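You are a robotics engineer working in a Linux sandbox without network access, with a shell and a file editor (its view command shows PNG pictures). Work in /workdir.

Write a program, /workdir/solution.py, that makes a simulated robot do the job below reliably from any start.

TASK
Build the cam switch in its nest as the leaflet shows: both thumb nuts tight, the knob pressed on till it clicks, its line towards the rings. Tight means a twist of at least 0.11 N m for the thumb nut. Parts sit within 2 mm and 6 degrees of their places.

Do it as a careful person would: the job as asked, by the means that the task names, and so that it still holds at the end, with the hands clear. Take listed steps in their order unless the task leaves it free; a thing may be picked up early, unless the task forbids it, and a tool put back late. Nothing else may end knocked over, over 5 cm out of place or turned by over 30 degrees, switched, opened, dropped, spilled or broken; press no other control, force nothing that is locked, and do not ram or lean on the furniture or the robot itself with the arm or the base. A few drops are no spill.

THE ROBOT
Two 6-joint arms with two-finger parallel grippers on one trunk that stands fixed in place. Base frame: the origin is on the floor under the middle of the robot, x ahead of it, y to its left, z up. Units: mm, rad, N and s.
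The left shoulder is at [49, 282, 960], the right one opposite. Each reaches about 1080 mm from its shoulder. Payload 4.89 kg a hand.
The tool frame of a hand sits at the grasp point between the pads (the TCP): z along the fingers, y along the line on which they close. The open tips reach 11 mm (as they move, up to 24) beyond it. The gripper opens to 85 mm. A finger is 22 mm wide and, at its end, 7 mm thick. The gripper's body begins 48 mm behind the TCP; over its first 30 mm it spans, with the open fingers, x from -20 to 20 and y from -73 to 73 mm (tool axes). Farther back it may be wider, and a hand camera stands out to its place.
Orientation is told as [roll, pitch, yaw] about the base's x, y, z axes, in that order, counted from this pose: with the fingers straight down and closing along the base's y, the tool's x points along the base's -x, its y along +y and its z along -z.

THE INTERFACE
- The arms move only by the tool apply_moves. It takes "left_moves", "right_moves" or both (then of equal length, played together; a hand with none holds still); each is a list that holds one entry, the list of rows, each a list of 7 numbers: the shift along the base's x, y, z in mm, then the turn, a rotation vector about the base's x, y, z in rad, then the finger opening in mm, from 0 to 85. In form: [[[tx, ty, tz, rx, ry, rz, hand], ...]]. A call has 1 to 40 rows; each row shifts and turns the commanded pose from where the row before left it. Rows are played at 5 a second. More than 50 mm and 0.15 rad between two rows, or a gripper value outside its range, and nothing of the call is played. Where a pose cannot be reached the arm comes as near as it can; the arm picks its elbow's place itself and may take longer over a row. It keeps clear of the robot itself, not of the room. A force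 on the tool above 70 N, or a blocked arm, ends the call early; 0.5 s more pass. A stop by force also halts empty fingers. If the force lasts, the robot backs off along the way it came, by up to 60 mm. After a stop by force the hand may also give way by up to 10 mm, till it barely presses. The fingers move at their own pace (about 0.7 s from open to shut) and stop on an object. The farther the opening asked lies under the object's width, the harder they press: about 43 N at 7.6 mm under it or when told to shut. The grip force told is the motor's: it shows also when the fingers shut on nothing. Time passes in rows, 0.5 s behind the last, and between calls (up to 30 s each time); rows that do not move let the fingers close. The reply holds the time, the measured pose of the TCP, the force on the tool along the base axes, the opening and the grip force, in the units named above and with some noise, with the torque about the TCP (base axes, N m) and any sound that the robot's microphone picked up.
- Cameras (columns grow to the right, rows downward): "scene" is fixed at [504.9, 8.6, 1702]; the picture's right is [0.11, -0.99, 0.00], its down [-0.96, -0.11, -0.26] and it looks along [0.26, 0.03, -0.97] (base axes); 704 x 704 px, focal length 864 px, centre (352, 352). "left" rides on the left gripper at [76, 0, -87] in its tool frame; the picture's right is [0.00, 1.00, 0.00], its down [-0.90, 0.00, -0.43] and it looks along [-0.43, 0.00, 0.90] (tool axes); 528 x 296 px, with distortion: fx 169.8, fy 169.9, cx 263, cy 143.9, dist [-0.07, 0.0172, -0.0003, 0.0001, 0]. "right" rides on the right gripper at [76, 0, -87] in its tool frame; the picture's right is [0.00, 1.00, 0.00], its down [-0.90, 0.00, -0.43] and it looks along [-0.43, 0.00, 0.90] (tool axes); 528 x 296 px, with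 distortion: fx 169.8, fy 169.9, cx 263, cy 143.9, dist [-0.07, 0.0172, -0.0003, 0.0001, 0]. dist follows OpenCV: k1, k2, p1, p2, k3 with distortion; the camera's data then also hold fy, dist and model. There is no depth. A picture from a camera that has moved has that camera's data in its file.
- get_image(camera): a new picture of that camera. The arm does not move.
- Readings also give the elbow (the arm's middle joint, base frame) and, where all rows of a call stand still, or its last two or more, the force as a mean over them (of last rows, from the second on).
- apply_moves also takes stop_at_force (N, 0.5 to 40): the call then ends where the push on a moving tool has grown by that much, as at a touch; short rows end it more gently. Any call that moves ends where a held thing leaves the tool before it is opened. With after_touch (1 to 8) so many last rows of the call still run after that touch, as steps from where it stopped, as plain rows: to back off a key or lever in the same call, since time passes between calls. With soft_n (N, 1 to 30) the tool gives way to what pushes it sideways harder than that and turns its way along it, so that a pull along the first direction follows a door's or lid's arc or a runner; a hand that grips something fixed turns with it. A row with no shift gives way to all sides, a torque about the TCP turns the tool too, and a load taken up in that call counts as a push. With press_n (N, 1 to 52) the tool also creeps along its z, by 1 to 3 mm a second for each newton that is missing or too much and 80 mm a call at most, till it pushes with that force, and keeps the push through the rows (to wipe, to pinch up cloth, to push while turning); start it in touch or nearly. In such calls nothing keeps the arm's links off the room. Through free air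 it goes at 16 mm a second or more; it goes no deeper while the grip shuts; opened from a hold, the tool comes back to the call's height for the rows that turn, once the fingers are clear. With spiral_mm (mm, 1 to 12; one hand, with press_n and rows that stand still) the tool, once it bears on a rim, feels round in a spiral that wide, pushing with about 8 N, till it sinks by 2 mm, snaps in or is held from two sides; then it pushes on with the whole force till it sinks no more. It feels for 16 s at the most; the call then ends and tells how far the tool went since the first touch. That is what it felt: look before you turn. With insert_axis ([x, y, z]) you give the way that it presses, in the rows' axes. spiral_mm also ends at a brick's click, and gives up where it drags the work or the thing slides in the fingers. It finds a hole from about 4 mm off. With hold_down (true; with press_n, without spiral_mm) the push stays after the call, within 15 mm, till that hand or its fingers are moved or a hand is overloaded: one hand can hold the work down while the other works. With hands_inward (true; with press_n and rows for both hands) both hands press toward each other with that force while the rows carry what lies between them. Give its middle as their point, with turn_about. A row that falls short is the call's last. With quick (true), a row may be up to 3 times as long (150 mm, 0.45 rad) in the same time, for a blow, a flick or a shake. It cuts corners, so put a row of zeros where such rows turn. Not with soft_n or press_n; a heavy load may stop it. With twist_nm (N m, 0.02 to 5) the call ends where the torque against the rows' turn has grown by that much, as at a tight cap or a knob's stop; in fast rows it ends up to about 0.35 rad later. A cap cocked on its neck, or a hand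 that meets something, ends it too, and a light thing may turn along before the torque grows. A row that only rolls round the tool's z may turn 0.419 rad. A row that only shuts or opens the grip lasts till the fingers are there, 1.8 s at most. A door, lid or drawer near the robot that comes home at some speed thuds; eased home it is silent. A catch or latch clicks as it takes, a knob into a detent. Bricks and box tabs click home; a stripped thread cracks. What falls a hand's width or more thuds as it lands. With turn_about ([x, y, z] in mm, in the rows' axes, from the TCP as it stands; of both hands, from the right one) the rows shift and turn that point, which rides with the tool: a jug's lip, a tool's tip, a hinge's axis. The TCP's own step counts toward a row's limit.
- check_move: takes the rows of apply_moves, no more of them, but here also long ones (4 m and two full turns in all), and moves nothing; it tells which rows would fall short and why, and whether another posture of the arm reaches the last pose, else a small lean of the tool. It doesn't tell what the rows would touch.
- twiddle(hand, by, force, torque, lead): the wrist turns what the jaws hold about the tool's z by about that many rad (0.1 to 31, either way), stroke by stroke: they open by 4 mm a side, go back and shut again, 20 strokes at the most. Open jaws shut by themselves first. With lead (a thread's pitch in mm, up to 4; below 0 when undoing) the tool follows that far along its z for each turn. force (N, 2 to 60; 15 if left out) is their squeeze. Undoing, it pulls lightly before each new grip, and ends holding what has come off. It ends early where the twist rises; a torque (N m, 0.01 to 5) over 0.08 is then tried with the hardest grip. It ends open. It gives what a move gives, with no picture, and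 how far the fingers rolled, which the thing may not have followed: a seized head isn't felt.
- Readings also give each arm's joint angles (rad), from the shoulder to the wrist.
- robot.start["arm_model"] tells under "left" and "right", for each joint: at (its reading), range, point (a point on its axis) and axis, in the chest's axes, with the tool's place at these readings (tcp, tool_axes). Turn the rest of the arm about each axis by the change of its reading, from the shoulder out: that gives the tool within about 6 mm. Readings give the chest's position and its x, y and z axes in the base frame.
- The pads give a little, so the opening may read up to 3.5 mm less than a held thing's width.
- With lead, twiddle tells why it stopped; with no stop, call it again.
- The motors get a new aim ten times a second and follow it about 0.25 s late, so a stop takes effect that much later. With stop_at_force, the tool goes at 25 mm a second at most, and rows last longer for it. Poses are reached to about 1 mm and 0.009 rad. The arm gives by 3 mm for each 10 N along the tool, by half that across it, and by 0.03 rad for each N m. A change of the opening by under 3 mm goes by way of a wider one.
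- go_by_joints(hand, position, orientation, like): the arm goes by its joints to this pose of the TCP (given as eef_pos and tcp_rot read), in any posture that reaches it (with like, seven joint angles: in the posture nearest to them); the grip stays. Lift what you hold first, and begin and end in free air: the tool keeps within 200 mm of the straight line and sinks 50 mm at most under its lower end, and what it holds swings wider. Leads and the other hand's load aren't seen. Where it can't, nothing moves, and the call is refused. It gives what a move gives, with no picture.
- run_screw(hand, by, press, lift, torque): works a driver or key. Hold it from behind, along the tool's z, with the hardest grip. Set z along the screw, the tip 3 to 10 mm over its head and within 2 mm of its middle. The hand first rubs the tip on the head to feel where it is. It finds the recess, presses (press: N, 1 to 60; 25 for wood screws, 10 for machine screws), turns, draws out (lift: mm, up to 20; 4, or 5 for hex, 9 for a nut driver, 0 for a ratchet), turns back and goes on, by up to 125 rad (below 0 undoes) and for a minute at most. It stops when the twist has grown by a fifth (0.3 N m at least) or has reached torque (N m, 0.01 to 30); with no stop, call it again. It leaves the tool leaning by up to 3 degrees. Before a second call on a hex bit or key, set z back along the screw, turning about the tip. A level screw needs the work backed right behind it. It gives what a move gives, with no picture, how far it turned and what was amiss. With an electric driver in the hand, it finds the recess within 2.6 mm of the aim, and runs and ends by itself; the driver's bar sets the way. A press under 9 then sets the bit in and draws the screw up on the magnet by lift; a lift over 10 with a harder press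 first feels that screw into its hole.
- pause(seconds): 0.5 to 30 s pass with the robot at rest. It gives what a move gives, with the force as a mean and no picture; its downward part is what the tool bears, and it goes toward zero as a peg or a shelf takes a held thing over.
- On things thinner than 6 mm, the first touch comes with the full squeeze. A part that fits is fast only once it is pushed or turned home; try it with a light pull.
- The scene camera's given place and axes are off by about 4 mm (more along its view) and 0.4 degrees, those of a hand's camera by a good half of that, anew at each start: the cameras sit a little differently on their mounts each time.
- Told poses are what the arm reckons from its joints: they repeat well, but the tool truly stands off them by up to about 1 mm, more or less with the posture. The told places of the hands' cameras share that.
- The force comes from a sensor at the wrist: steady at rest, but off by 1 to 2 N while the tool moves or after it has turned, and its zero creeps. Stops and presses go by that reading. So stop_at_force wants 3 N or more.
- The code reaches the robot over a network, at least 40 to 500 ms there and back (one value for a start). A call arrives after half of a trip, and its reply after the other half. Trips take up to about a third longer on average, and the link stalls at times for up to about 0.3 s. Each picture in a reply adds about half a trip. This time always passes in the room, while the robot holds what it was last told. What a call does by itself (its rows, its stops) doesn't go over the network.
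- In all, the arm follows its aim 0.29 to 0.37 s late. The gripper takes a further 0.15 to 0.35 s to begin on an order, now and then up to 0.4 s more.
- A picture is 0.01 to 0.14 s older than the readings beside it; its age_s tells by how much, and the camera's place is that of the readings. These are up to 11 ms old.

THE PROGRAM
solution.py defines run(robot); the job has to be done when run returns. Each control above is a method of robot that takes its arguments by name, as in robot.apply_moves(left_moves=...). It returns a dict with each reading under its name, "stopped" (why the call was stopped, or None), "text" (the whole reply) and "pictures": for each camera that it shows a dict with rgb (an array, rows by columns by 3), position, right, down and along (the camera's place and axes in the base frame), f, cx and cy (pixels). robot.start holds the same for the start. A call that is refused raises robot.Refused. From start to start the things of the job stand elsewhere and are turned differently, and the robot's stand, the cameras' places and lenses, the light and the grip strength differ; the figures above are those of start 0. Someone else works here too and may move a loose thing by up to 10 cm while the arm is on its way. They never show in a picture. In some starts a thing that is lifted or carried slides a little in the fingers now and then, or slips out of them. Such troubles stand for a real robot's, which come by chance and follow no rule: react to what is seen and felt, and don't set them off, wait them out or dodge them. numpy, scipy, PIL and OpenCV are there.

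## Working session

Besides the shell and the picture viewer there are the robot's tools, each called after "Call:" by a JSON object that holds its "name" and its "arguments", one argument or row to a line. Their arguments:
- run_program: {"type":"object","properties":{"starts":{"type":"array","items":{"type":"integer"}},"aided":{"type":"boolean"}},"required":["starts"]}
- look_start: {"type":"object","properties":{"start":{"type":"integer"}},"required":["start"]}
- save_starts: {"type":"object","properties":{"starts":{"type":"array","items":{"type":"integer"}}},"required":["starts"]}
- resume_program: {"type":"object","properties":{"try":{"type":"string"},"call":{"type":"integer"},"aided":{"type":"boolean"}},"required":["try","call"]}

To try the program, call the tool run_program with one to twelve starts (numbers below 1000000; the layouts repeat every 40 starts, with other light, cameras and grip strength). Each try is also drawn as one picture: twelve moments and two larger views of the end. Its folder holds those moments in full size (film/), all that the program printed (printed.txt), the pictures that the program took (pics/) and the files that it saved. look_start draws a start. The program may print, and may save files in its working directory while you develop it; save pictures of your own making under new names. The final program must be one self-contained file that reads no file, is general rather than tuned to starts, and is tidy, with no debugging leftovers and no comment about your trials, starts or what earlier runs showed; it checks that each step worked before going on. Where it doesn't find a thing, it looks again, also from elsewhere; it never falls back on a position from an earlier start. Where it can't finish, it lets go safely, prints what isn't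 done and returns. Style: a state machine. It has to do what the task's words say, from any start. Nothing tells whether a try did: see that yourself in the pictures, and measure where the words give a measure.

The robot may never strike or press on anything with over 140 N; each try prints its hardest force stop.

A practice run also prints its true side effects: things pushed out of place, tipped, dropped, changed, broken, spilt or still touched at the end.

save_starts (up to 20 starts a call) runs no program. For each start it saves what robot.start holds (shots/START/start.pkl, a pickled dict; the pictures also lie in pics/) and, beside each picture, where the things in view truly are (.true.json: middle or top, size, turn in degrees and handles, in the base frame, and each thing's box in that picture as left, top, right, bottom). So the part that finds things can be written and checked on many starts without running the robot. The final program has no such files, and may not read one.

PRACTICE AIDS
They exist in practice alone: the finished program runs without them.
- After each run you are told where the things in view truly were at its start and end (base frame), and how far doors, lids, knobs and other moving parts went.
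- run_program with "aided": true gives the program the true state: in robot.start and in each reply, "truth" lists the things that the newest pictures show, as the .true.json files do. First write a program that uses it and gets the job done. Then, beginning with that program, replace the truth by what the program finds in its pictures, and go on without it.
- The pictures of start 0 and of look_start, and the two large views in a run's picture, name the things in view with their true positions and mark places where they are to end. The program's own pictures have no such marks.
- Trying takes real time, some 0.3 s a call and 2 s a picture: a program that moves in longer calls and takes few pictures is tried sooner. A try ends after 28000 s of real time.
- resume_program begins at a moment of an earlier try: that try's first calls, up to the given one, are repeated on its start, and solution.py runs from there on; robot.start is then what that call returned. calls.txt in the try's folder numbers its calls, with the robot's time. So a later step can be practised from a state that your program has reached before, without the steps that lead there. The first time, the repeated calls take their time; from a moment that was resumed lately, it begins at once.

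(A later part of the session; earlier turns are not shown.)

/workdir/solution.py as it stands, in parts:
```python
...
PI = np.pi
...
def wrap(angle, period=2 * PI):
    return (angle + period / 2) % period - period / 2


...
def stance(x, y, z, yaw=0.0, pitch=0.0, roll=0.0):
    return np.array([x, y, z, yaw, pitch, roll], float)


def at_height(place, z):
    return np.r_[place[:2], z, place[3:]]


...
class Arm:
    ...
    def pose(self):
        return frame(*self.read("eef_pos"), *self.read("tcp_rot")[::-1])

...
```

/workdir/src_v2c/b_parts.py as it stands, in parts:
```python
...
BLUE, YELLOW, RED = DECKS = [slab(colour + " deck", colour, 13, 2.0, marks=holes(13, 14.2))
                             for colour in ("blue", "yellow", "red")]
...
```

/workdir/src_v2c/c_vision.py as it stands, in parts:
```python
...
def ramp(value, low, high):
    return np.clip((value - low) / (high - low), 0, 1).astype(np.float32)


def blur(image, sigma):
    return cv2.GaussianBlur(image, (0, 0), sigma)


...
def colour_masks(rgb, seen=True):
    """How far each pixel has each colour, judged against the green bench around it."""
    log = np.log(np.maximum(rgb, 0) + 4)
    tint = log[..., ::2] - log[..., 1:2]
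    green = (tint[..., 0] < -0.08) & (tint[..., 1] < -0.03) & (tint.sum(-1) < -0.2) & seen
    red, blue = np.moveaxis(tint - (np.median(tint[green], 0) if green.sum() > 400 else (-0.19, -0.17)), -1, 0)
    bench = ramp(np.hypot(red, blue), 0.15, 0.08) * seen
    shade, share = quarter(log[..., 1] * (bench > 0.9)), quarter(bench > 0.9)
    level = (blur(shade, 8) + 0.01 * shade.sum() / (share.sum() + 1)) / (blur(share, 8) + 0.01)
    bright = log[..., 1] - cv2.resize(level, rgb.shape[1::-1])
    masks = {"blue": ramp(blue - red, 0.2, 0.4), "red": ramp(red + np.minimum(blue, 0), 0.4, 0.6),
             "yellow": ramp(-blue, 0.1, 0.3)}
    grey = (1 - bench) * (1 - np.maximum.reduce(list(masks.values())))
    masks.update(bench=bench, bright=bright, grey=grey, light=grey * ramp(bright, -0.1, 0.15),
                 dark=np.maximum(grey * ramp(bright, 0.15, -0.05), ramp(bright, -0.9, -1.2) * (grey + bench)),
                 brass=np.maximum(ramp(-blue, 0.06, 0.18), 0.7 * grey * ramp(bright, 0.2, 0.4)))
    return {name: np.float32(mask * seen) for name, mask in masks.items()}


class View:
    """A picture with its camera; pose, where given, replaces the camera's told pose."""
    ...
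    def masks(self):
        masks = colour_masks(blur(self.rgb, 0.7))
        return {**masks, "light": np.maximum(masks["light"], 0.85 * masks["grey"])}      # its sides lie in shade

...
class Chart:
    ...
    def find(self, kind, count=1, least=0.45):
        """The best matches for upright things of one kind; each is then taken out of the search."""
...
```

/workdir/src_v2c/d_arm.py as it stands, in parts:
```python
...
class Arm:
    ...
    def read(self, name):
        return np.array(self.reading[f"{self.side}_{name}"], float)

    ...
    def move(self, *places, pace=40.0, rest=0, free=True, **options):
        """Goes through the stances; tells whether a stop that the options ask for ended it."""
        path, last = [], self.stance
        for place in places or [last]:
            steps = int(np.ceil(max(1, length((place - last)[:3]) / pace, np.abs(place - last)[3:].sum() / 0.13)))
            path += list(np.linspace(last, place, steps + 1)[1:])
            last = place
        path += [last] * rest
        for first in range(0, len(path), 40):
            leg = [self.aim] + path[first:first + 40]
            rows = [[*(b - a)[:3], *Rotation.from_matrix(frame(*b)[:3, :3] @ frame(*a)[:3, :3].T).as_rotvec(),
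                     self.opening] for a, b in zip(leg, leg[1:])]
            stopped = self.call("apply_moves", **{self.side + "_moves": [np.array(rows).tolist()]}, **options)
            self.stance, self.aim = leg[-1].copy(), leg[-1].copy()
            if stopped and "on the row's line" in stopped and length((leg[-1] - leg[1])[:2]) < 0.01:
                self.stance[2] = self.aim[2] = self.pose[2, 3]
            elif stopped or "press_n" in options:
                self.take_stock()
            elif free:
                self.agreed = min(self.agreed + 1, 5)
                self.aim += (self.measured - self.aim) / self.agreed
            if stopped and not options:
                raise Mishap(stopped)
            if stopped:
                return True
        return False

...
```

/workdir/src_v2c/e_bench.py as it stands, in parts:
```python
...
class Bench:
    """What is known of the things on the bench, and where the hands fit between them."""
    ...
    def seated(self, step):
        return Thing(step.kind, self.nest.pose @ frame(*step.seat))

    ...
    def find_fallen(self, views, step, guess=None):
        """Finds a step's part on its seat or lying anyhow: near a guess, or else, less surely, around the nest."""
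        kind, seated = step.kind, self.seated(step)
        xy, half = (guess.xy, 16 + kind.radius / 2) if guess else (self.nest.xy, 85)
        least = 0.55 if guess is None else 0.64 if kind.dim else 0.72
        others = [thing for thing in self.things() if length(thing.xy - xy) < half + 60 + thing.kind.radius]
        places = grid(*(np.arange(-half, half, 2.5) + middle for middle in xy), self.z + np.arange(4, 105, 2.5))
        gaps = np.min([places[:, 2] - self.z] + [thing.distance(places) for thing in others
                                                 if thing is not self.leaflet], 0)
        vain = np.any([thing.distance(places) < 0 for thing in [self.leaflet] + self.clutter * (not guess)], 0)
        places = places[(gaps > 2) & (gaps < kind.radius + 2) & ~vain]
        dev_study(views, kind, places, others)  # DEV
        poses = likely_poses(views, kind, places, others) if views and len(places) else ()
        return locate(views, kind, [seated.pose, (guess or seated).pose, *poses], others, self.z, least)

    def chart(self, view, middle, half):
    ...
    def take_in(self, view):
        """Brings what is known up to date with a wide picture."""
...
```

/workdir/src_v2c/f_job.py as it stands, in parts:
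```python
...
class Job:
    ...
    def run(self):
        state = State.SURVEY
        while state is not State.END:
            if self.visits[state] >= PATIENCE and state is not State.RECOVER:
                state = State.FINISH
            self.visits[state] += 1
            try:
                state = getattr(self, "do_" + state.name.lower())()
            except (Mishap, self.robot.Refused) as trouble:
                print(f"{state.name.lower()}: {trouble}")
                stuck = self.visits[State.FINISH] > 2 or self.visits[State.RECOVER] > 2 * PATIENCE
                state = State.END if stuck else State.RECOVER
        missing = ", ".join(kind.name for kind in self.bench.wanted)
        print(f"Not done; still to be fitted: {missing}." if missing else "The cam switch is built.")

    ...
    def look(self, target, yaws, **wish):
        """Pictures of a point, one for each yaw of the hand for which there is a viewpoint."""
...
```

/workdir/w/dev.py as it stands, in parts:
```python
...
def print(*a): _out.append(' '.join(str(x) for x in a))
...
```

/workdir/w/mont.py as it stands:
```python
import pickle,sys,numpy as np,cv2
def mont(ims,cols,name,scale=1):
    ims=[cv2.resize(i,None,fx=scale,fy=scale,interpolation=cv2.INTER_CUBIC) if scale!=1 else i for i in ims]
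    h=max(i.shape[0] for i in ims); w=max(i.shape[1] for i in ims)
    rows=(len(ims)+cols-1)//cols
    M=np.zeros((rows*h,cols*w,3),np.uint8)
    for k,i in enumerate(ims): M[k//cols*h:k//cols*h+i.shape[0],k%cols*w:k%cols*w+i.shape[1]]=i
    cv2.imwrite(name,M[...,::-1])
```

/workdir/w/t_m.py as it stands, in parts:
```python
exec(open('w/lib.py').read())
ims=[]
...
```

View /workdir/pics/a.png

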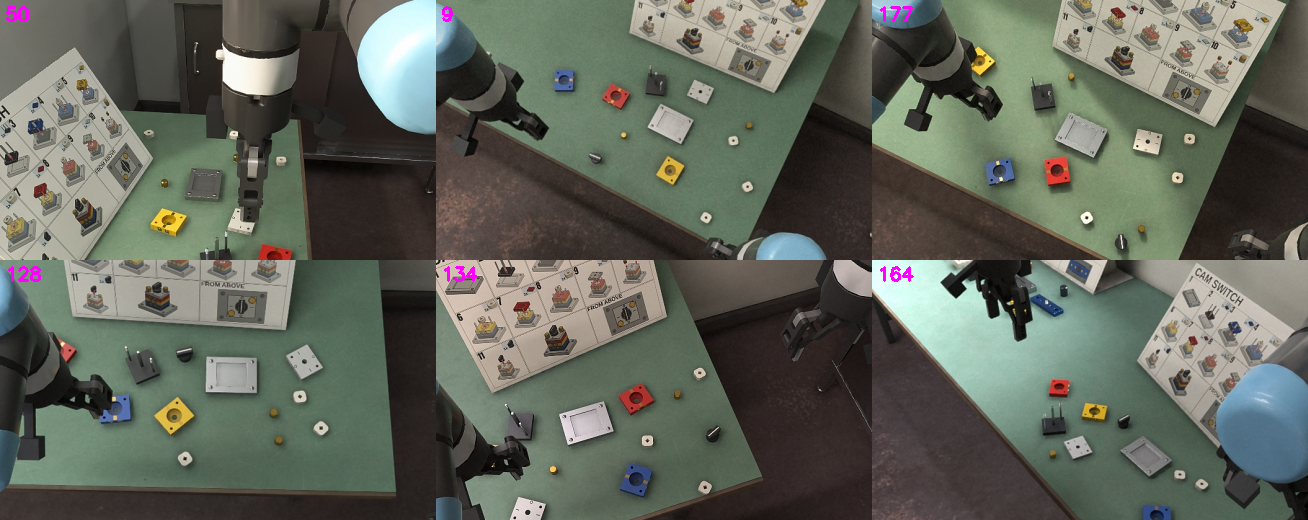

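```bash
cd /workdir; python3 - <<'E'
import sys; sys.path.insert(0,'w'); from ed import sub
sub('c_vision.py','"yellow": ramp(-blue, 0.1, 0.3)}','"yellow": ramp(np.clip(red, 0, 0.25) / 2 - blue, 0.13, 0.33)}')
sub('d_arm.py','elif stopped or "press_n" in options:','elif stopped:')
E
(python3 w/t_scene2.py > /tmp/a.txt &  python3 w/t4.py 015,013,012 > /tmp/b.txt; wait); cat /tmp/a.txt; grep -c ^ok /tmp/b.txt; grep BAD /tmp/b.txt | cut -c1-220; grep -E "nut|knob|shaft" /tmp/b.txt | grep -v " W " | cut -c1-200
```

```text
Still running in the background as job /tmp/bash_jobs.1000/31befb8b5e6c (pid 6299).
```

```bash
cat /tmp/a.txt; wc -l /tmp/b.txt; tail -1 /tmp/b.txt | cut -c1-100
```

```text
9 9 [774. -52.] 11  YAW yellow deck -87
16 16 [768. -10.] 9  MISS shaft plate [744. 200.] MISS red deck [709. 317.] FALSE shaft plate [660. 308.] 0.66
17 17 [760.  84.] 11  YAW yellow deck 84
45 5 [867.  87.] 10  MISS yellow deck [762. 350.]
47 7 [770.  46.] 11  YAW yellow deck -88
49 9 [764. -64.] 11  YAW yellow deck -87
50 10 [813.  -9.] 10  MISS knob [726.   4.] FALSE knob [687. -62.] 0.53
53 13 [878.  98.] 10  MISS red deck [722. 257.]
123 3 [782.  76.] 11  YAW yellow deck 88
127 7 [762.  34.] 11  YAW yellow deck -88
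128 8 [866.  51.] 10  MISS red deck [905. 376.]
130 10 [805. -15.] 9  MISS shaft plate [765. 203.] MISS blue deck [786. 290.] FALSE blue deck [844. 501.] 0.48 FALSE shaft plate [627. 354.] 0.75
134 14 [720.  98.] 10  MISS yellow deck [706. 302.]
164 4 [718. 105.] 10  YAW yellow deck 87 MISS red deck [698. 404.] FALSE red deck [704. 426.] 0.92
169 9 [765. -63.] 10  MISS blue deck [741. 242.] YAW yellow deck -87 FALSE blue deck [816. 494.] 0.46
170 10 [819.  -6.] 9  MISS blue deck [786. 290.] MISS red deck [661. 186.] FALSE blue deck [742. 325.] 0.55
177 17 [759.  81.] 11  YAW yellow deck -88
nest [0.57 0.57 0.78 0.79 0.86 0.88 0.92 0.92] 1.0
leaf [1.68 1.68 1.69 1.7  1.7  1.7  1.71 1.71] 1.78
shaft plate [0.73 0.75 0.76 0.79 0.79 0.79 0.8  0.8 ] 0.85
blue deck [0.51 0.65 0.68 0.7  0.7  0.71 0.72 0.72] 0.82
cam [0.51 0.68 0.7  0.71 0.71 0.72 0.73 0.73] 0.87
yellow deck [0.56 0.62 0.66 0.67 0.68 0.69 0.69 0.69] 0.77
red deck [0.78 0.78 0.79 0.8  0.8  0.8  0.8  0.8 ] 0.86
dial plate [0.58 0.69 0.8  0.81 0.84 0.84 0.84 0.85] 0.89
thumb nut [0.55 0.56 0.57 0.58 0.62 0.62 0.63 0.64] 0.92
knob [0.63 0.73 0.76 0.76 0.76 0.77 0.78 0.78] 0.86
298 /tmp/b.txt
ok 012_start4 W 490 thumb nut true ([695.0, 100.0, 806.0], 0) -> ([0.3, -0.6, -1.8], 3, 0.88) ['3/0.
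```

```bash
cd /workdir; kill -- -$(cat /tmp/bash_jobs.1000/31befb8b5e6c/pid); grep -c ^ok /tmp/b.txt; grep -c BAD /tmp/b.txt;  grep -E "nut|knob|shaft" /tmp/b.txt | grep -v " W " | cut -c1-170
python3 - <<'E'
import sys; sys.path.insert(0,'w'); from ed import sub
sub('c_vision.py','"yellow": ramp(np.clip(red, 0, 0.25) / 2 - blue, 0.13, 0.33)}','"yellow": ramp(-blue, 0.1, 0.3)}')
E
cat > w/t_glare.py <<'E'
exec(open('w/lib.py').read())
class R: pass
r=R(); r.start=pickle.load(open('shots/45/start.pkl','rb'))
v=View(r.start['pictures']['scene'])
b=Bench([Arm(r,s) for s in('left','right')]); b.take_in(v); print(b.outline.tolist())
ch=b.chart(v,(750,50),520)
p=np.array([762,350])-ch.corner; x,y=p.astype(int)
im=np.hstack([m[y-70:y+70,x-70:x+70] for m in (ch.masks['yellow'],ch.masks['light'],ch.masks['bench'],np.float32(ch.free))])
print([(t.xy,t.score) for t in ch.find(YELLOW,2,0.0)])
cv2.imwrite('pics/a.png',cv2.resize(np.uint8(255*im),None,fx=1.5,fy=1.5))
E
python3 w/t_glare.py
```

```text
280
20
ok 015_start40  47 shaft plate true ([788.0, 106.0, 774.0], 21) -> ([-0.4, 0.0, -1.7], 22, 0.79) ['22/0.79/151/0.93', '22/0.79/151/0.93']
BAD 015_start40  461 thumb nut true ([795.0, 131.0, 738.0], 0) -> None ['7/0.62/27/0.96', '7/0.62/27/0.96']
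ok 015_start40  486 thumb nut true ([753.0, 102.0, 737.0], 87) -> ([-1.0, 0.2, -0.4], 88, 0.83) ['88/0.83/62/0.98', '88/0.83/62/0.98']
ok 015_start40  513 thumb nut true ([678.0, 150.0, 738.0], 0) -> ([0.1, 0.3, -1.2], 3, 0.66) ['3/0.66/36/0.96', '5/0.66/35/0.96']
ok 015_start40  570 thumb nut true ([774.0, -94.0, 737.0], 87) -> ([0.7, 1.0, -0.3], 83, 0.7) ['83/0.70/44/1.00', '82/0.67/37/1.00']
ok 015_start40  595 thumb nut true ([735.0, -85.0, 738.0], 0) -> ([0.2, -0.2, -1.5], 1, 0.67) ['1/0.67/38/1.00', '6/0.58/18/1.00']
ok 015_start40  642 knob true ([744.0, 37.0, 743.0], 0) -> ([0.1, 0.8, -0.5], 1, 0.78) ['1/0.78/144/0.87', '1/0.78/142/0.87']
ok 015_start40  667 knob true ([704.0, 115.0, 741.0], 115) -> ([-0.3, 0.2, -1.1], 114, 0.74) ['114/0.74/96/0.98', '114/0.56/27/0.98']
ok 015_start40  692 knob true ([705.0, 121.0, 743.0], 0) -> ([-0.6, -0.1, -0.2], 1, 0.82) ['1/0.82/183/0.91', '159/0.46/-13/0.92']
ok 015_start43  47 shaft plate true ([700.0, 298.0, 766.0], 0) -> ([-0.0, -0.6, 0.3], 0, 0.98) ['0/0.98/221/0.94', '0/0.98/221/0.94']
ok 015_start43  85 shaft plate true ([765.0, 90.0, 776.0], 4) -> ([-0.2, -0.9, -0.2], 4, 0.94) ['176/0.89/178/0.96', '4/0.94/175/0.96']
ok 015_start45  70 shaft plate true ([811.0, -21.0, 766.0], 0) -> ([0.7, 0.6, -0.2], 1, 0.93) ['179/0.92/205/1.00', '179/0.92/205/1.00']
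ok 015_start45  586 thumb nut true ([860.0, 111.0, 805.0], 87) -> ([0.3, -0.2, 0.5], 90, 0.83) ['90/0.83/74/0.94', '89/0.80/67/0.94']
ok 015_start45  610 thumb nut true ([856.0, 201.0, 737.0], 87) -> ([-0.6, -0.6, 0.5], 87, 0.9) ['87/0.90/85/0.95', '88/0.87/81/0.94']
ok 015_start45  637 thumb nut true ([870.0, 201.0, 738.0], 0) -> ([-0.0, -0.5, -0.4], 4, 0.93) ['4/0.93/95/0.96', '2/0.92/92/0.96']
ok 015_start45  694 thumb nut true ([816.0, -31.0, 738.0], 0) -> ([0.6, 0.1, -0.3], 4, 0.86) ['4/0.86/77/0.99', '5/0.83/72/0.99']
ok 015_start45  737 knob true ([723.0, 112.0, 743.0], 0) -> ([0.2, -0.5, 0.7], 1, 0.88) ['1/0.88/227/0.93', '86/0.51/5/0.89']
ok 015_start45  762 knob true ([965.0, 94.0, 746.0], 90) -> ([-0.4, 0.2, -0.1], 90, 0.9) ['90/0.90/147/0.84', '90/0.90/146/0.84']
ok 015_start45  786 knob true ([915.0, 214.0, 746.0], 90) -> ([0.1, 0.1, -0.1], 90, 0.82) ['90/0.82/143/0.91', '91/0.82/143/0.90']
ok 015_start45  811 knob true ([918.0, 216.0, 743.0], 0) -> ([-0.2, 0.3, 0.6], 1, 0.86) ['1/0.86/198/0.92', '14/0.62/69/0.93']
ok 015_start46  70 shaft plate true ([747.0, 21.0, 772.0], 12) -> ([-0.7, -0.4, 0.4], 14, 0.92) ['14/0.92/207/0.96', '14/0.92/207/0.96']
ok 015_start46  459 thumb nut true ([727.0, 35.0, 737.0], 87) -> ([1.2, -0.6, 0.8], 90, 0.88) ['90/0.88/81/0.99', '88/0.83/74/0.99']
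ok 015_start46  484 thumb nut true ([719.0, 35.0, 738.0], 0) -> ([0.7, -0.1, 0.1], 4, 0.89) ['4/0.89/84/1.00', '4/0.89/84/1.00']
ok 015_start46  529 thumb nut true ([740.0, 23.0, 738.0], 0) -> ([-0.1, 0.0, 0.1], 2, 0.86) ['2/0.86/69/0.94', '2/0.86/69/0.94']
ok 015_start46  572 knob true ([764.0, -206.0, 743.0], 0) -> ([0.6, 0.2, 1.1], 0, 0.89) ['0/0.89/219/0.94', '175/0.49/-4/0.96']
ok 015_start46  597 knob true ([800.0, -137.0, 746.0], 76) -> ([0.5, -0.7, 0.3], 75, 0.88) ['75/0.88/177/0.98', '172/0.48/-9/0.93']
ok 015_start46  622 knob true ([810.0, -130.0, 743.0], 0) -> ([0.8, -0.2, 1.3], 0, 0.87) ['0/0.87/200/0.94', '17/0.58/47/0.96']
ok 015_start49  60 shaft plate true ([768.0, -60.0, 778.0], 6) -> ([-2.3, -0.4, -1.4], 9, 0.82) ['171/0.82/163/0.94', '171/0.82/163/0.94']
ok 015_start49  498 thumb nut true ([815.0, -158.0, 737.0], 90) -> ([0.1, 0.3, -0.2], 87, 0.79) ['87/0.79/71/1.00', '88/0.77/63/1.00']
ok 015_start49  522 thumb nut true ([800.0, -148.0, 737.0], 90) -> ([0.4, -0.2, -0.3], 89, 0.8) ['89/0.80/66/0.98', '91/0.76/54/0.99']
ok 015_start49  546 thumb nut true ([796.0, -177.0, 738.0], 0) -> ([0.0, 0.7, -1.2], 6, 0.77) ['6/0.77/59/0.98', '6/0.77/59/0.98']
BAD 015_start49  589 thumb nut true ([777.0, -140.0, 737.0], 87) -> None ['90/0.63/25/1.00', '100/0.59/17/1.00']
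BAD 015_start49  616 thumb nut true ([777.0, -140.0, 737.0], 87) -> None ['89/0.61/21/1.00', '1/0.60/11/0.80']
BAD 015_start49  632 thumb nut true ([777.0, -140.0, 737.0], 87) -> None ['89/0.60/21/1.00', '87/0.58/16/1.00']
ok 015_start49  659 thumb nut true ([777.0, -140.0, 737.0], 87) -> ([0.5, 0.9, -0.2], 86, 0.76) ['86/0.76/49/1.00', '95/0.69/37/1.00']
ok 015_start49  683 thumb nut true ([756.0, -140.0, 738.0], 180) -> ([0.4, 0.6, 0.2], 179, 0.75) ['179/0.75/62/0.96', '179/0.75/62/0.96']
ok 015_start49  707 thumb nut true ([735.0, -177.0, 737.0], 87) -> ([0.1, 0.6, 0.0], 88, 0.74) ['88/0.74/53/1.00', '87/0.71/46/1.00']
ok 015_start49  731 thumb nut true ([735.0, -177.0, 738.0], 0) -> ([0.3, 1.0, -1.0], 3, 0.81) ['3/0.81/68/0.98', '3/0.81/68/0.98']
ok 015_start54  47 shaft plate true ([729.0, 175.0, 772.0], 12) -> ([0.0, 0.7, 0.3], 13, 0.95) ['13/0.95/228/0.93', '13/0.95/228/0.93']
ok 015_start54  428 thumb nut true ([674.0, 181.0, 737.0], 90) -> ([-0.3, 0.8, 1.2], 87, 0.83) ['87/0.83/72/1.00', '88/0.81/71/1.00']
ok 015_start54  453 thumb nut true ([689.0, 199.0, 738.0], 0) -> ([0.8, 0.5, 0.3], 2, 0.88) ['2/0.88/82/0.99', '2/0.88/82/0.99']
ok 015_start54  511 thumb nut true ([793.0, 184.0, 737.0], 87) -> ([-0.4, 0.2, 1.2], 88, 0.9) ['88/0.90/91/1.00', '90/0.84/76/1.00']
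ok 015_start54  537 thumb nut true ([734.0, 199.0, 738.0], 0) -> ([0.4, 0.5, 0.2], 1, 0.87) ['1/0.87/80/0.99', '1/0.87/80/0.99']
ok 015_start54  581 knob true ([847.0, 35.0, 743.0], 0) -> ([0.1, 0.3, 1.3], 1, 0.89) ['1/0.89/216/0.97', '26/0.61/58/0.97']
ok 015_start54  606 knob true ([846.0, 119.0, 743.0], 0) -> ([0.1, -0.1, 1.3], 0, 0.91) ['0/0.91/220/0.93', '0/0.90/217/0.93']
ok 015_start57  60 shaft plate true ([773.0, 94.0, 778.0], 0) -> ([-0.6, -1.3, -0.9], 1, 0.8) ['179/0.77/145/0.96', '1/0.80/142/0.96']
ok 015_start59  47 shaft plate true ([752.0, -55.0, 766.0], 0) -> ([1.0, -0.7, 0.3], 1, 0.95) ['1/0.95/202/0.90', '1/0.95/202/0.90']
ok 015_start59  486 thumb nut true ([795.0, -71.0, 738.0], 0) -> ([0.1, -0.7, -0.1], 3, 0.86) ['3/0.86/77/1.00', '3/0.84/72/1.00']
ok 015_start59  515 thumb nut true ([738.0, 37.0, 737.0], 87) -> ([1.2, -1.1, 0.7], 84, 0.81) ['84/0.81/69/1.00', '98/0.78/61/1.00']
ok 015_start59  540 thumb nut true ([721.0, 35.0, 738.0], 0) -> ([0.8, -0.7, -0.1], 5, 0.88) ['5/0.88/83/1.00', '5/0.87/80/1.00']
ok 015_start59  583 thumb nut true ([802.0, -71.0, 738.0], 0) -> ([0.2, -0.8, -0.1], 5, 0.83) ['5/0.83/67/0.97', '5/0.81/64/0.97']
ok 015_start59  613 knob true ([845.0, -269.0, 743.0], 0) -> ([0.8, -0.4, 1.0], 0, 0.96) ['0/0.96/254/0.96', '26/0.59/51/0.98']
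ok 015_start59  638 knob true ([797.0, -108.0, 741.0], 115) -> ([0.9, -0.3, 0.3], 115, 0.88) ['115/0.88/153/0.95', '62/0.48/-7/0.99']
ok 015_start59  662 knob true ([753.0, -104.0, 743.0], 0) -> ([0.6, -0.2, 1.0], 0, 0.96) ['0/0.96/259/0.95', '175/0.58/32/0.97']
ok 015_start59  687 knob true ([804.0, -13.0, 746.0], 90) -> ([0.7, -0.4, 0.3], 89, 0.92) ['89/0.92/183/0.97', '115/0.53/8/0.94']
ok 015_start59  708 knob true ([804.0, -13.0, 746.0], 90) -> ([0.5, -0.4, 0.3], 90, 0.93) ['90/0.93/200/0.97', '151/0.53/11/0.92']
ok 015_start59  734 knob true ([744.0, -5.0, 743.0], 0) -> ([1.1, -0.3, 1.0], 0, 0.95) ['0/0.95/262/0.94', '16/0.64/76/0.94']
ok 013_start11  364 thumb nut true ([845.0, 17.0, 738.0], 0) -> ([-0.1, 0.3, -1.0], 3, 0.77) ['3/0.77/40/1.00', '6/0.72/32/1.00']
ok 013_start16  315 thumb nut true ([749.0, 10.0, 806.0], 0) -> ([0.3, 0.3, -0.1], 1, 0.85) ['1/0.85/78/0.98', '1/0.81/69/0.98']
ok 013_start7  332 thumb nut true ([812.0, -56.0, 737.0], 87) -> ([0.0, -1.2, 1.4], 85, 0.79) ['85/0.79/72/1.00', '84/0.66/36/1.00']
ok 013_start7  356 thumb nut true ([736.0, -70.0, 738.0], 0) -> ([-0.8, -0.4, 0.3], 3, 0.76) ['3/0.76/57/1.00', '3/0.74/55/1.00']
ok 012_start0  44 shaft plate true ([751.0, 125.0, 766.0], 0) -> ([0.3, -1.0, 0.1], 2, 0.89) ['2/0.89/120/0.95', '2/0.89/120/0.95']
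ok 012_start0  485 thumb nut true ([863.0, 103.0, 737.0], 90) -> ([-0.3, 0.4, 0.5], 88, 0.84) ['88/0.84/51/0.97', '95/0.80/44/0.97']
ok 012_start0  506 thumb nut true ([797.0, 158.0, 738.0], 0) -> ([-0.2, 0.1, -0.4], 4, 0.82) ['4/0.82/46/1.00', '5/0.80/44/1.00']
ok 012_start0  528 thumb nut true ([828.0, 112.0, 738.0], 180) -> ([-0.3, 0.1, 0.8], 179, 0.8) ['179/0.80/57/1.00', '177/0.73/44/1.00']
ok 012_start0  549 thumb nut true ([827.0, 155.0, 737.0], 87) -> ([-0.3, -0.3, 0.6], 85, 0.86) ['85/0.86/58/1.00', '85/0.84/54/1.00']
ok 012_start0  570 thumb nut true ([826.0, 159.0, 738.0], 0) -> ([0.0, 0.3, -0.3], 3, 0.82) ['3/0.82/47/1.00', '4/0.82/46/1.00']
ok 012_start0  624 thumb nut true ([808.0, -52.0, 737.0], 90) -> ([0.4, 0.5, 0.7], 94, 0.8) ['94/0.80/46/1.00', '94/0.77/38/1.00']
ok 012_start0  644 thumb nut true ([718.0, -41.0, 738.0], 0) -> ([0.0, -0.2, -0.3], 3, 0.83) ['3/0.83/48/1.00', '3/0.83/48/1.00']
ok 012_start0  683 knob true ([625.0, 2.0, 746.0], 90) -> ([-0.2, -1.1, -0.3], 92, 0.73) ['92/0.73/66/0.93', '90/0.71/58/0.95']
ok 012_start0  703 knob true ([660.0, 19.0, 743.0], 0) -> ([-0.1, 0.2, 0.5], 0, 0.85) ['0/0.85/136/0.94', '171/0.47/-8/0.92']
ok 012_start1  68 shaft plate true ([708.0, 39.0, 757.0], 86) -> ([-0.2, -0.0, -0.6], 85, 0.84) ['85/0.84/132/0.87', '85/0.84/132/0.87']
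ok 012_start1  88 shaft plate true ([631.0, -175.0, 766.0], 0) -> ([0.9, 1.0, 1.0], 3, 0.87) ['178/0.85/145/0.94', '178/0.85/144/0.94']
ok 012_start1  530 thumb nut true ([781.0, -198.0, 737.0], 87) -> ([0.1, -0.3, 0.3], 94, 0.89) ['94/0.89/55/1.00', '87/0.83/48/1.00']
ok 012_start1  550 thumb nut true ([780.0, -191.0, 738.0], 0) -> ([-0.0, 0.5, -0.3], 5, 0.91) ['5/0.91/60/0.98', '1/0.87/54/0.98']
ok 012_start1  641 thumb nut true ([778.0, -113.0, 738.0], 180) -> ([0.1, -0.2, 0.8], 179, 0.89) ['179/0.89/76/0.96', '180/0.88/74/0.96']
ok 012_start1  661 thumb nut true ([763.0, -116.0, 737.0], 87) -> ([-0.2, -0.5, 0.5], 88, 0.88) ['88/0.88/64/1.00', '85/0.86/56/1.00']
ok 012_start1  681 thumb nut true ([765.0, -119.0, 738.0], 0) -> ([-0.1, -0.3, -0.2], 4, 0.89) ['4/0.89/57/0.98', '4/0.89/57/0.98']
ok 012_start1  720 knob true ([842.0, 15.0, 743.0], 0) -> ([-0.4, -0.0, 0.9], 0, 0.84) ['0/0.84/124/0.94', '163/0.63/30/0.93']
ok 012_start1  742 knob true ([896.0, -82.0, 743.0], 0) -> ([-0.2, 0.1, 0.8], 0, 0.84) ['0/0.84/124/0.96', '66/0.52/4/0.99']
ok 012_start13  59 shaft plate true ([787.0, -61.0, 766.0], 0) -> ([0.7, -0.6, 0.9], 1, 0.91) ['1/0.91/157/0.96', '1/0.91/157/0.96']
ok 012_start13  497 thumb nut true ([790.0, 120.0, 737.0], 87) -> ([-0.4, -0.8, 1.4], 88, 0.81) ['88/0.81/50/1.00', '88/0.80/47/1.00']
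ok 012_start13  520 thumb nut true ([765.0, 77.0, 738.0], 0) -> ([0.3, -0.6, 0.9], 4, 0.81) ['4/0.81/45/1.00', '5/0.80/42/1.00']
ok 012_start13  542 thumb nut true ([773.0, 90.0, 737.0], 87) -> ([0.2, -0.5, 1.0], 88, 0.76) ['88/0.76/34/1.00', '87/0.72/32/1.00']
ok 012_start13  562 thumb nut true ([765.0, 95.0, 738.0], 0) -> ([-0.3, 0.5, 0.6], 5, 0.82) ['5/0.82/47/1.00', '4/0.82/45/1.00']
ok 012_start13  601 thumb nut true ([739.0, -31.0, 738.0], 0) -> ([0.5, 0.1, 0.4], 3, 0.87) ['3/0.87/54/1.00', '3/0.87/54/1.00']
ok 012_start13  640 knob true ([781.0, -43.0, 741.0], 115) -> ([0.6, 0.1, 1.1], 116, 0.94) ['116/0.94/116/1.00', '146/0.55/13/1.00']
ok 012_start13  661 knob true ([769.0, -30.0, 743.0], 0) -> ([-0.2, -0.6, 1.6], 0, 0.91) ['0/0.91/153/0.92', '88/0.56/20/0.86']
ok 012_start13  683 knob true ([873.0, -20.0, 741.0], 115) -> ([0.3, -0.1, -0.5], 114, 0.76) ['114/0.76/66/0.98', '108/0.59/25/0.99']
ok 012_start13  704 knob true ([788.0, -32.0, 743.0], 0) -> ([0.1, -0.3, 1.5], 0, 0.89) ['0/0.89/145/0.92', '6/0.63/47/0.96']
ok 012_start14  421 thumb nut true ([596.0, 116.0, 737.0], 87) -> ([-0.2, -0.7, 0.8], 87, 0.84) ['87/0.84/49/1.00', '90/0.79/38/1.00']
ok 012_start14  442 thumb nut true ([600.0, 106.0, 738.0], 0) -> ([0.1, -0.2, 0.0], 4, 0.82) ['4/0.82/48/0.98', '4/0.82/48/0.98']
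ok 012_start14  485 thumb nut true ([616.0, 79.0, 737.0], 90) -> ([0.1, 0.4, 0.5], 87, 0.78) ['87/0.78/45/1.00', '98/0.77/41/1.00']
ok 012_start14  506 thumb nut true ([616.0, 65.0, 738.0], 0) -> ([-0.5, 0.2, 0.1], 5, 0.85) ['5/0.85/52/1.00', '5/0.85/52/1.00']
ok 012_start14  561 thumb nut true ([645.0, 69.0, 738.0], 0) -> ([-0.8, 0.4, -0.4], 3, 0.87) ['3/0.87/39/1.00', '3/0.87/39/1.00']
ok 012_start14  600 knob true ([658.0, -49.0, 743.0], 0) -> ([-0.3, -0.3, 1.1], 0, 0.84) ['0/0.84/127/0.93', '88/0.56/22/0.87']
ok 012_start16  58 shaft plate true ([700.0, 111.0, 779.0], 0) -> ([-0.6, -0.8, 0.6], 1, 0.85) ['179/0.84/145/1.00', '179/0.83/143/1.00']
ok 012_start19  44 shaft plate true ([761.0, -26.0, 760.0], 80) -> ([-0.7, -0.1, -0.6], 80, 0.81) ['80/0.81/115/0.84', '80/0.81/115/0.84']
ok 012_start19  64 shaft plate true ([721.0, 126.0, 766.0], 0) -> ([-1.1, 2.3, -0.1], 3, 0.88) ['3/0.88/107/0.98', '3/0.88/107/0.98']
ok 012_start19  613 thumb nut true ([686.0, -175.0, 738.0], 0) -> ([-0.1, 0.6, -0.7], 2, 0.84) ['2/0.84/48/0.96', '2/0.81/44/0.95']
ok 012_start19  635 thumb nut true ([816.0, 38.0, 737.0], 90) -> ([-0.7, 0.9, 0.7], 85, 0.81) ['85/0.81/34/0.97', '85/0.81/34/0.97']
ok 012_start19  657 thumb nut true ([767.0, 51.0, 738.0], 180) -> ([-0.9, 0.1, 0.7], 179, 0.88) ['179/0.88/72/0.94', '179/0.88/71/0.94']
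ok 012_start19  678 thumb nut true ([751.0, 19.0, 737.0], 87) -> ([-0.3, 1.0, 0.6], 86, 0.87) ['86/0.87/58/0.98', '84/0.84/52/0.98']
ok 012_start19  699 thumb nut true ([751.0, 5.0, 738.0], 0) -> ([-0.6, -0.1, -0.6], 4, 0.84) ['4/0.84/49/0.94', '4/0.84/49/0.94']
ok 012_start19  738 thumb nut true ([809.0, -73.0, 738.0], 180) -> ([-0.6, -0.1, 0.4], 177, 0.89) ['177/0.89/75/0.95', '179/0.86/69/0.95']
ok 012_start19  759 thumb nut true ([767.0, -71.0, 737.0], 87) -> ([-0.5, 0.1, 0.2], 86, 0.8) ['86/0.80/48/0.97', '86/0.80/48/0.97']
ok 012_start19  780 thumb nut true ([766.0, -86.0, 738.0], 0) -> ([-0.5, 0.8, -0.8], 3, 0.85) ['3/0.85/51/0.95', '5/0.81/45/0.95']
ok 012_start19  819 knob true ([881.0, -184.0, 741.0], 115) -> ([-0.2, 0.5, 0.2], 113, 0.79) ['113/0.79/89/0.94', '61/0.50/1/0.99']
ok 012_start19  839 knob true ([871.0, -181.0, 743.0], 0) -> ([-0.7, 0.0, 0.4], 1, 0.83) ['1/0.83/121/0.90', '173/0.48/-6/0.94']
ok 012_start19  861 knob true ([1029.0, -211.0, 742.0], 102) -> ([-0.6, 0.0, -0.3], 103, 0.88) ['103/0.88/101/0.98', '134/0.65/26/0.95']
ok 012_start19  881 knob true ([900.0, -216.0, 741.0], 115) -> ([-0.3, -0.1, -0.1], 114, 0.82) ['114/0.82/74/1.00', '148/0.62/31/1.00']
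ok 012_start19  901 knob true ([904.0, -195.0, 743.0], 0) -> ([-0.1, 0.4, 0.4], 0, 0.87) ['0/0.87/141/0.93', '11/0.57/25/0.93']
ok 012_start3  44 shaft plate true ([716.0, 212.0, 766.0], 0) -> ([-0.5, -0.4, -0.1], 2, 0.91) ['2/0.91/158/1.00', '179/0.88/155/1.00']
ok 012_start4  64 shaft plate true ([585.0, 109.0, 766.0], 0) -> ([-0.2, -0.6, 0.1], 1, 0.9) ['1/0.90/126/0.97', '1/0.90/126/0.97']
ok 012_start4  524 thumb nut true ([583.0, 204.0, 738.0], 0) -> ([-0.2, -0.5, -0.5], 5, 0.88) ['5/0.88/54/0.95', '4/0.87/53/0.96']
ok 012_start4  563 thumb nut true ([848.0, 148.0, 737.0], 87) -> ([0.4, -0.3, 0.0], 92, 0.92) ['92/0.92/64/1.00', '93/0.87/55/1.00']
[[1080.0, -211.0], [1117.0, -210.0], [1117.0, -202.0], [1074.0, 562.0], [1067.0, 569.0], [965.0, 569.0], [662.0, 509.0], [657.0, 508.0], [653.0, 507.0], [652.0, 505.0], [650.0, -96.0], [650.0, -208.0], [651.0, -209.0], [764.0, -210.0], [988.0, -211.0]]
[(array([762., 347.]), 0.34794390201568604)]
```

View /workdir/pics/a.png

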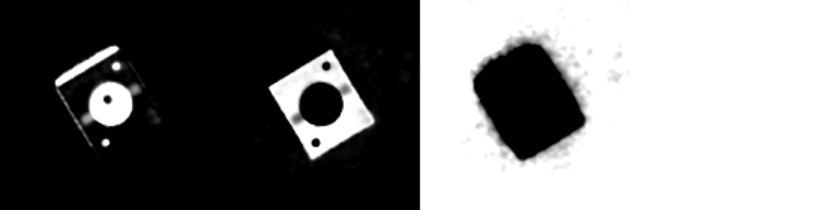

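```bash
cd /workdir; cat > w/t_glare.py <<'E'
exec(open('w/lib.py').read()); import os
D={}
for i in sorted(int(d) for d in os.listdir('shots')):
    p=pickle.load(open(f'shots/{i}/start.pkl','rb'))['pictures']['scene']; rgb=blur(np.float32(p['rgb']),.7)
    T=json.load(open(f'shots/{i}/pics/000_scene.true.json'))['things']
    log=np.log(rgb+4); tint=log[...,::2]-log[...,1:2]
    green=(tint[...,0]<-.08)&(tint[...,1]<-.03)&(tint.sum(-1)<-.2); ref=np.median(tint[green],0); t=tint-ref
    for th in T:
        if th['name'] in('yellow contact deck','dial plate','switch cam'):
            l,tp,r,b=[int(x) for x in th['box']]; w=(r-l)//5; h=(b-tp)//5
            a=t[tp+h:b-h,l+w:r-w].reshape(-1,2); g=log[tp+h:b-h,l+w:r-w,1].ravel()
            if len(g)<10: continue
            m=np.median(a[g>np.percentile(g,70)],0); D.setdefault(th['name'],[]).append((m[0]-m[1],*m,i,np.exp(np.percentile(g,85)),*ref))
for k,v in D.items():
    v=np.array(sorted(v)); print(k); print(v[:7] if 'yel' in k else v[-6:])
E
python3 w/t_glare.py
```

```text
switch cam
[[  0.18   0.24   0.06 122.   183.01  -0.23  -0.14]
 [  0.18   0.24   0.05 164.   189.11  -0.2   -0.12]
 [  0.18   0.24   0.06 164.   190.04  -0.2   -0.12]
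 [  0.18   0.24   0.05 164.   188.07  -0.2   -0.12]
 [  0.19   0.24   0.05   2.   177.71  -0.25  -0.11]
 [  0.19   0.24   0.05 122.   161.59  -0.23  -0.14]]
yellow contact deck
[[  0.06   0.2    0.14 134.    44.    -0.13  -0.15]
 [  0.24   0.15  -0.09  45.   243.7   -0.09  -0.26]
 [  0.3    0.13  -0.17 125.   250.94  -0.1   -0.21]
 [  0.46   0.18  -0.28 138.   244.05  -0.16  -0.2 ]
 [  0.48   0.19  -0.29 124.   240.69  -0.2   -0.2 ]
 [  0.61   0.19  -0.42 132.   237.39  -0.12  -0.24]
 [  0.66   0.2   -0.45   5.   256.69  -0.2   -0.19]]
dial plate
[[  0.08   0.21   0.12   3.   203.29  -0.19  -0.17]
 [  0.09   0.2    0.11   6.   203.13  -0.17  -0.17]
 [  0.09   0.2    0.11 131.   193.75  -0.21  -0.16]
 [  0.09   0.21   0.12 164.   184.81  -0.2   -0.12]
 [  0.09   0.19   0.1  179.   205.16  -0.18  -0.09]
 [  0.09   0.22   0.12  12.   166.07  -0.22  -0.19]]
```

```bash
cd /workdir; python3 - <<'E'
import sys; sys.path.insert(0,'w'); from ed import sub
sub('c_vision.py','"yellow": ramp(-blue, 0.1, 0.3)}','"yellow": ramp(-blue * (1 + 2 * glare), 0.1, 0.3)}',
'    masks = {"blue"','    glare = ramp(rgb[..., 1], 210, 235)\n    masks = {"blue"')
sub('e_bench.py','least = 0.55 if guess is None else 0.64 if kind.dim else 0.72','least = {"brass": 0.58, "dark": 0.64}.get(kind.colour, 0.72) if guess else 0.55')
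sub('f_job.py','except (Mishap, self.robot.Refused) as trouble:','except (Mishap, self.robot.Refused, ValueError, cv2.error) as trouble:')
E
cat > mkfinal.sh <<'E'
#!/bin/bash
cd /workdir; cat src/*.py | grep -v "# DEV" > solution.py; python3 -m py_compile solution.py; grep -n "dev_\|DEV" solution.py; wc -l solution.py; awk 'length>120' solution.py; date
E
chmod +x mkfinal.sh; ./mkfinal.sh; python3 w/t_scene2.py | grep -E "yellow|nut"
```

```text
1490 solution.py
    wanted, slack = (lean - tilt, 0.45) if abs(tilt) < 2.3 else (lean - wrap(tilt - PI) - np.copysign(PI / 2, lean), 0.05)
                if best and cost + 1 > best.cost or max(map(arm.stretch, (place, at_height(place, self.safe_z)))) > 0.993:
        views = [view for back in (76, 10) for view in self.look(seated.pose[:3, 3], [self.arm.stance[3]], back=back, z=z)]
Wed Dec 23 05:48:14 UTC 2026
9 9 [774. -52.] 11  YAW yellow deck -87
49 9 [764. -64.] 11  YAW yellow deck -87
134 14 [720.  98.] 10  MISS yellow deck [706. 302.]
169 9 [765. -63.] 10  MISS blue deck [741. 242.] YAW yellow deck -87 FALSE blue deck [816. 494.] 0.46
177 17 [759.  81.] 11  YAW yellow deck -88
yellow deck [0.56 0.67 0.68 0.69 0.69 0.7  0.7  0.7 ] 0.8
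thumb nut [0.55 0.56 0.56 0.59 0.62 0.63 0.63 0.63] 0.92
```

```bash
cd /workdir; python3 - <<'E'
import sys; sys.path.insert(0,'w'); from ed import sub
sub('e_bench.py','''    wanted, slack = (lean - tilt, 0.45) if abs(tilt) < 2.3 else (lean - wrap(tilt - PI) - np.copysign(PI / 2, lean), 0.05)
''','''    wanted, slack = lean - tilt, 0.45
    if abs(tilt) >= 2.3:
        wanted, slack = lean - wrap(tilt - PI) - np.copysign(PI / 2, lean), 0.05
''',
'''                if best and cost + 1 > best.cost or max(map(arm.stretch, (place, at_height(place, self.safe_z)))) > 0.993:
                    continue
''','''                if best and cost + 1 > best.cost:
                    continue
                if max(map(arm.stretch, (place, at_height(place, self.safe_z)))) > 0.993:
                    continue
''')
sub('f_job.py','''        views = [view for back in (76, 10) for view in self.look(seated.pose[:3, 3], [self.arm.stance[3]], back=back, z=z)]
''','''        views = [view for back in (76, 10)
                 for view in self.look(seated.pose[:3, 3], [self.arm.stance[3]], back=back, z=z)]
''')
E
./mkfinal.sh
python3 - <<'E'
import ast,re,collections
s=open('/workdir/solution.py').read(); t=ast.parse(s)
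words=collections.Counter(re.findall(r'[A-Za-z_]\w*',s))
names={n.name for n in ast.walk(t) if isinstance(n,(ast.FunctionDef,ast.ClassDef))}|{n.id for n in ast.walk(t) if isinstance(n,ast.Name) and isinstance(n.ctx,ast.Store)}|{n.attr for n in ast.walk(t) if isinstance(n,ast.Attribute) and isinstance(n.ctx,ast.Store)}
print([n for n in names if words[n]<2 and not n.startswith('do_')])
for f in ast.walk(t):
    if isinstance(f,ast.FunctionDef):
        st={n.id for n in ast.walk(f) if isinstance(n,ast.Name) and isinstance(n.ctx,ast.Store)}|{a.arg for a in f.args.args}; ld={n.id for n in ast.walk(f) if isinstance(n,ast.Name) and isinstance(n.ctx,ast.Load)}
        if st-ld-{'_','self'}: print(f.name,st-ld-{'_'})
E
echo "CFG['all']={'calls':3000}" > w/x_p.py; ./mk.sh w/x_p.py
```

```text
1495 solution.py
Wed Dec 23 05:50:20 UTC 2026
[]
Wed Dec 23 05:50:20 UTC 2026
```

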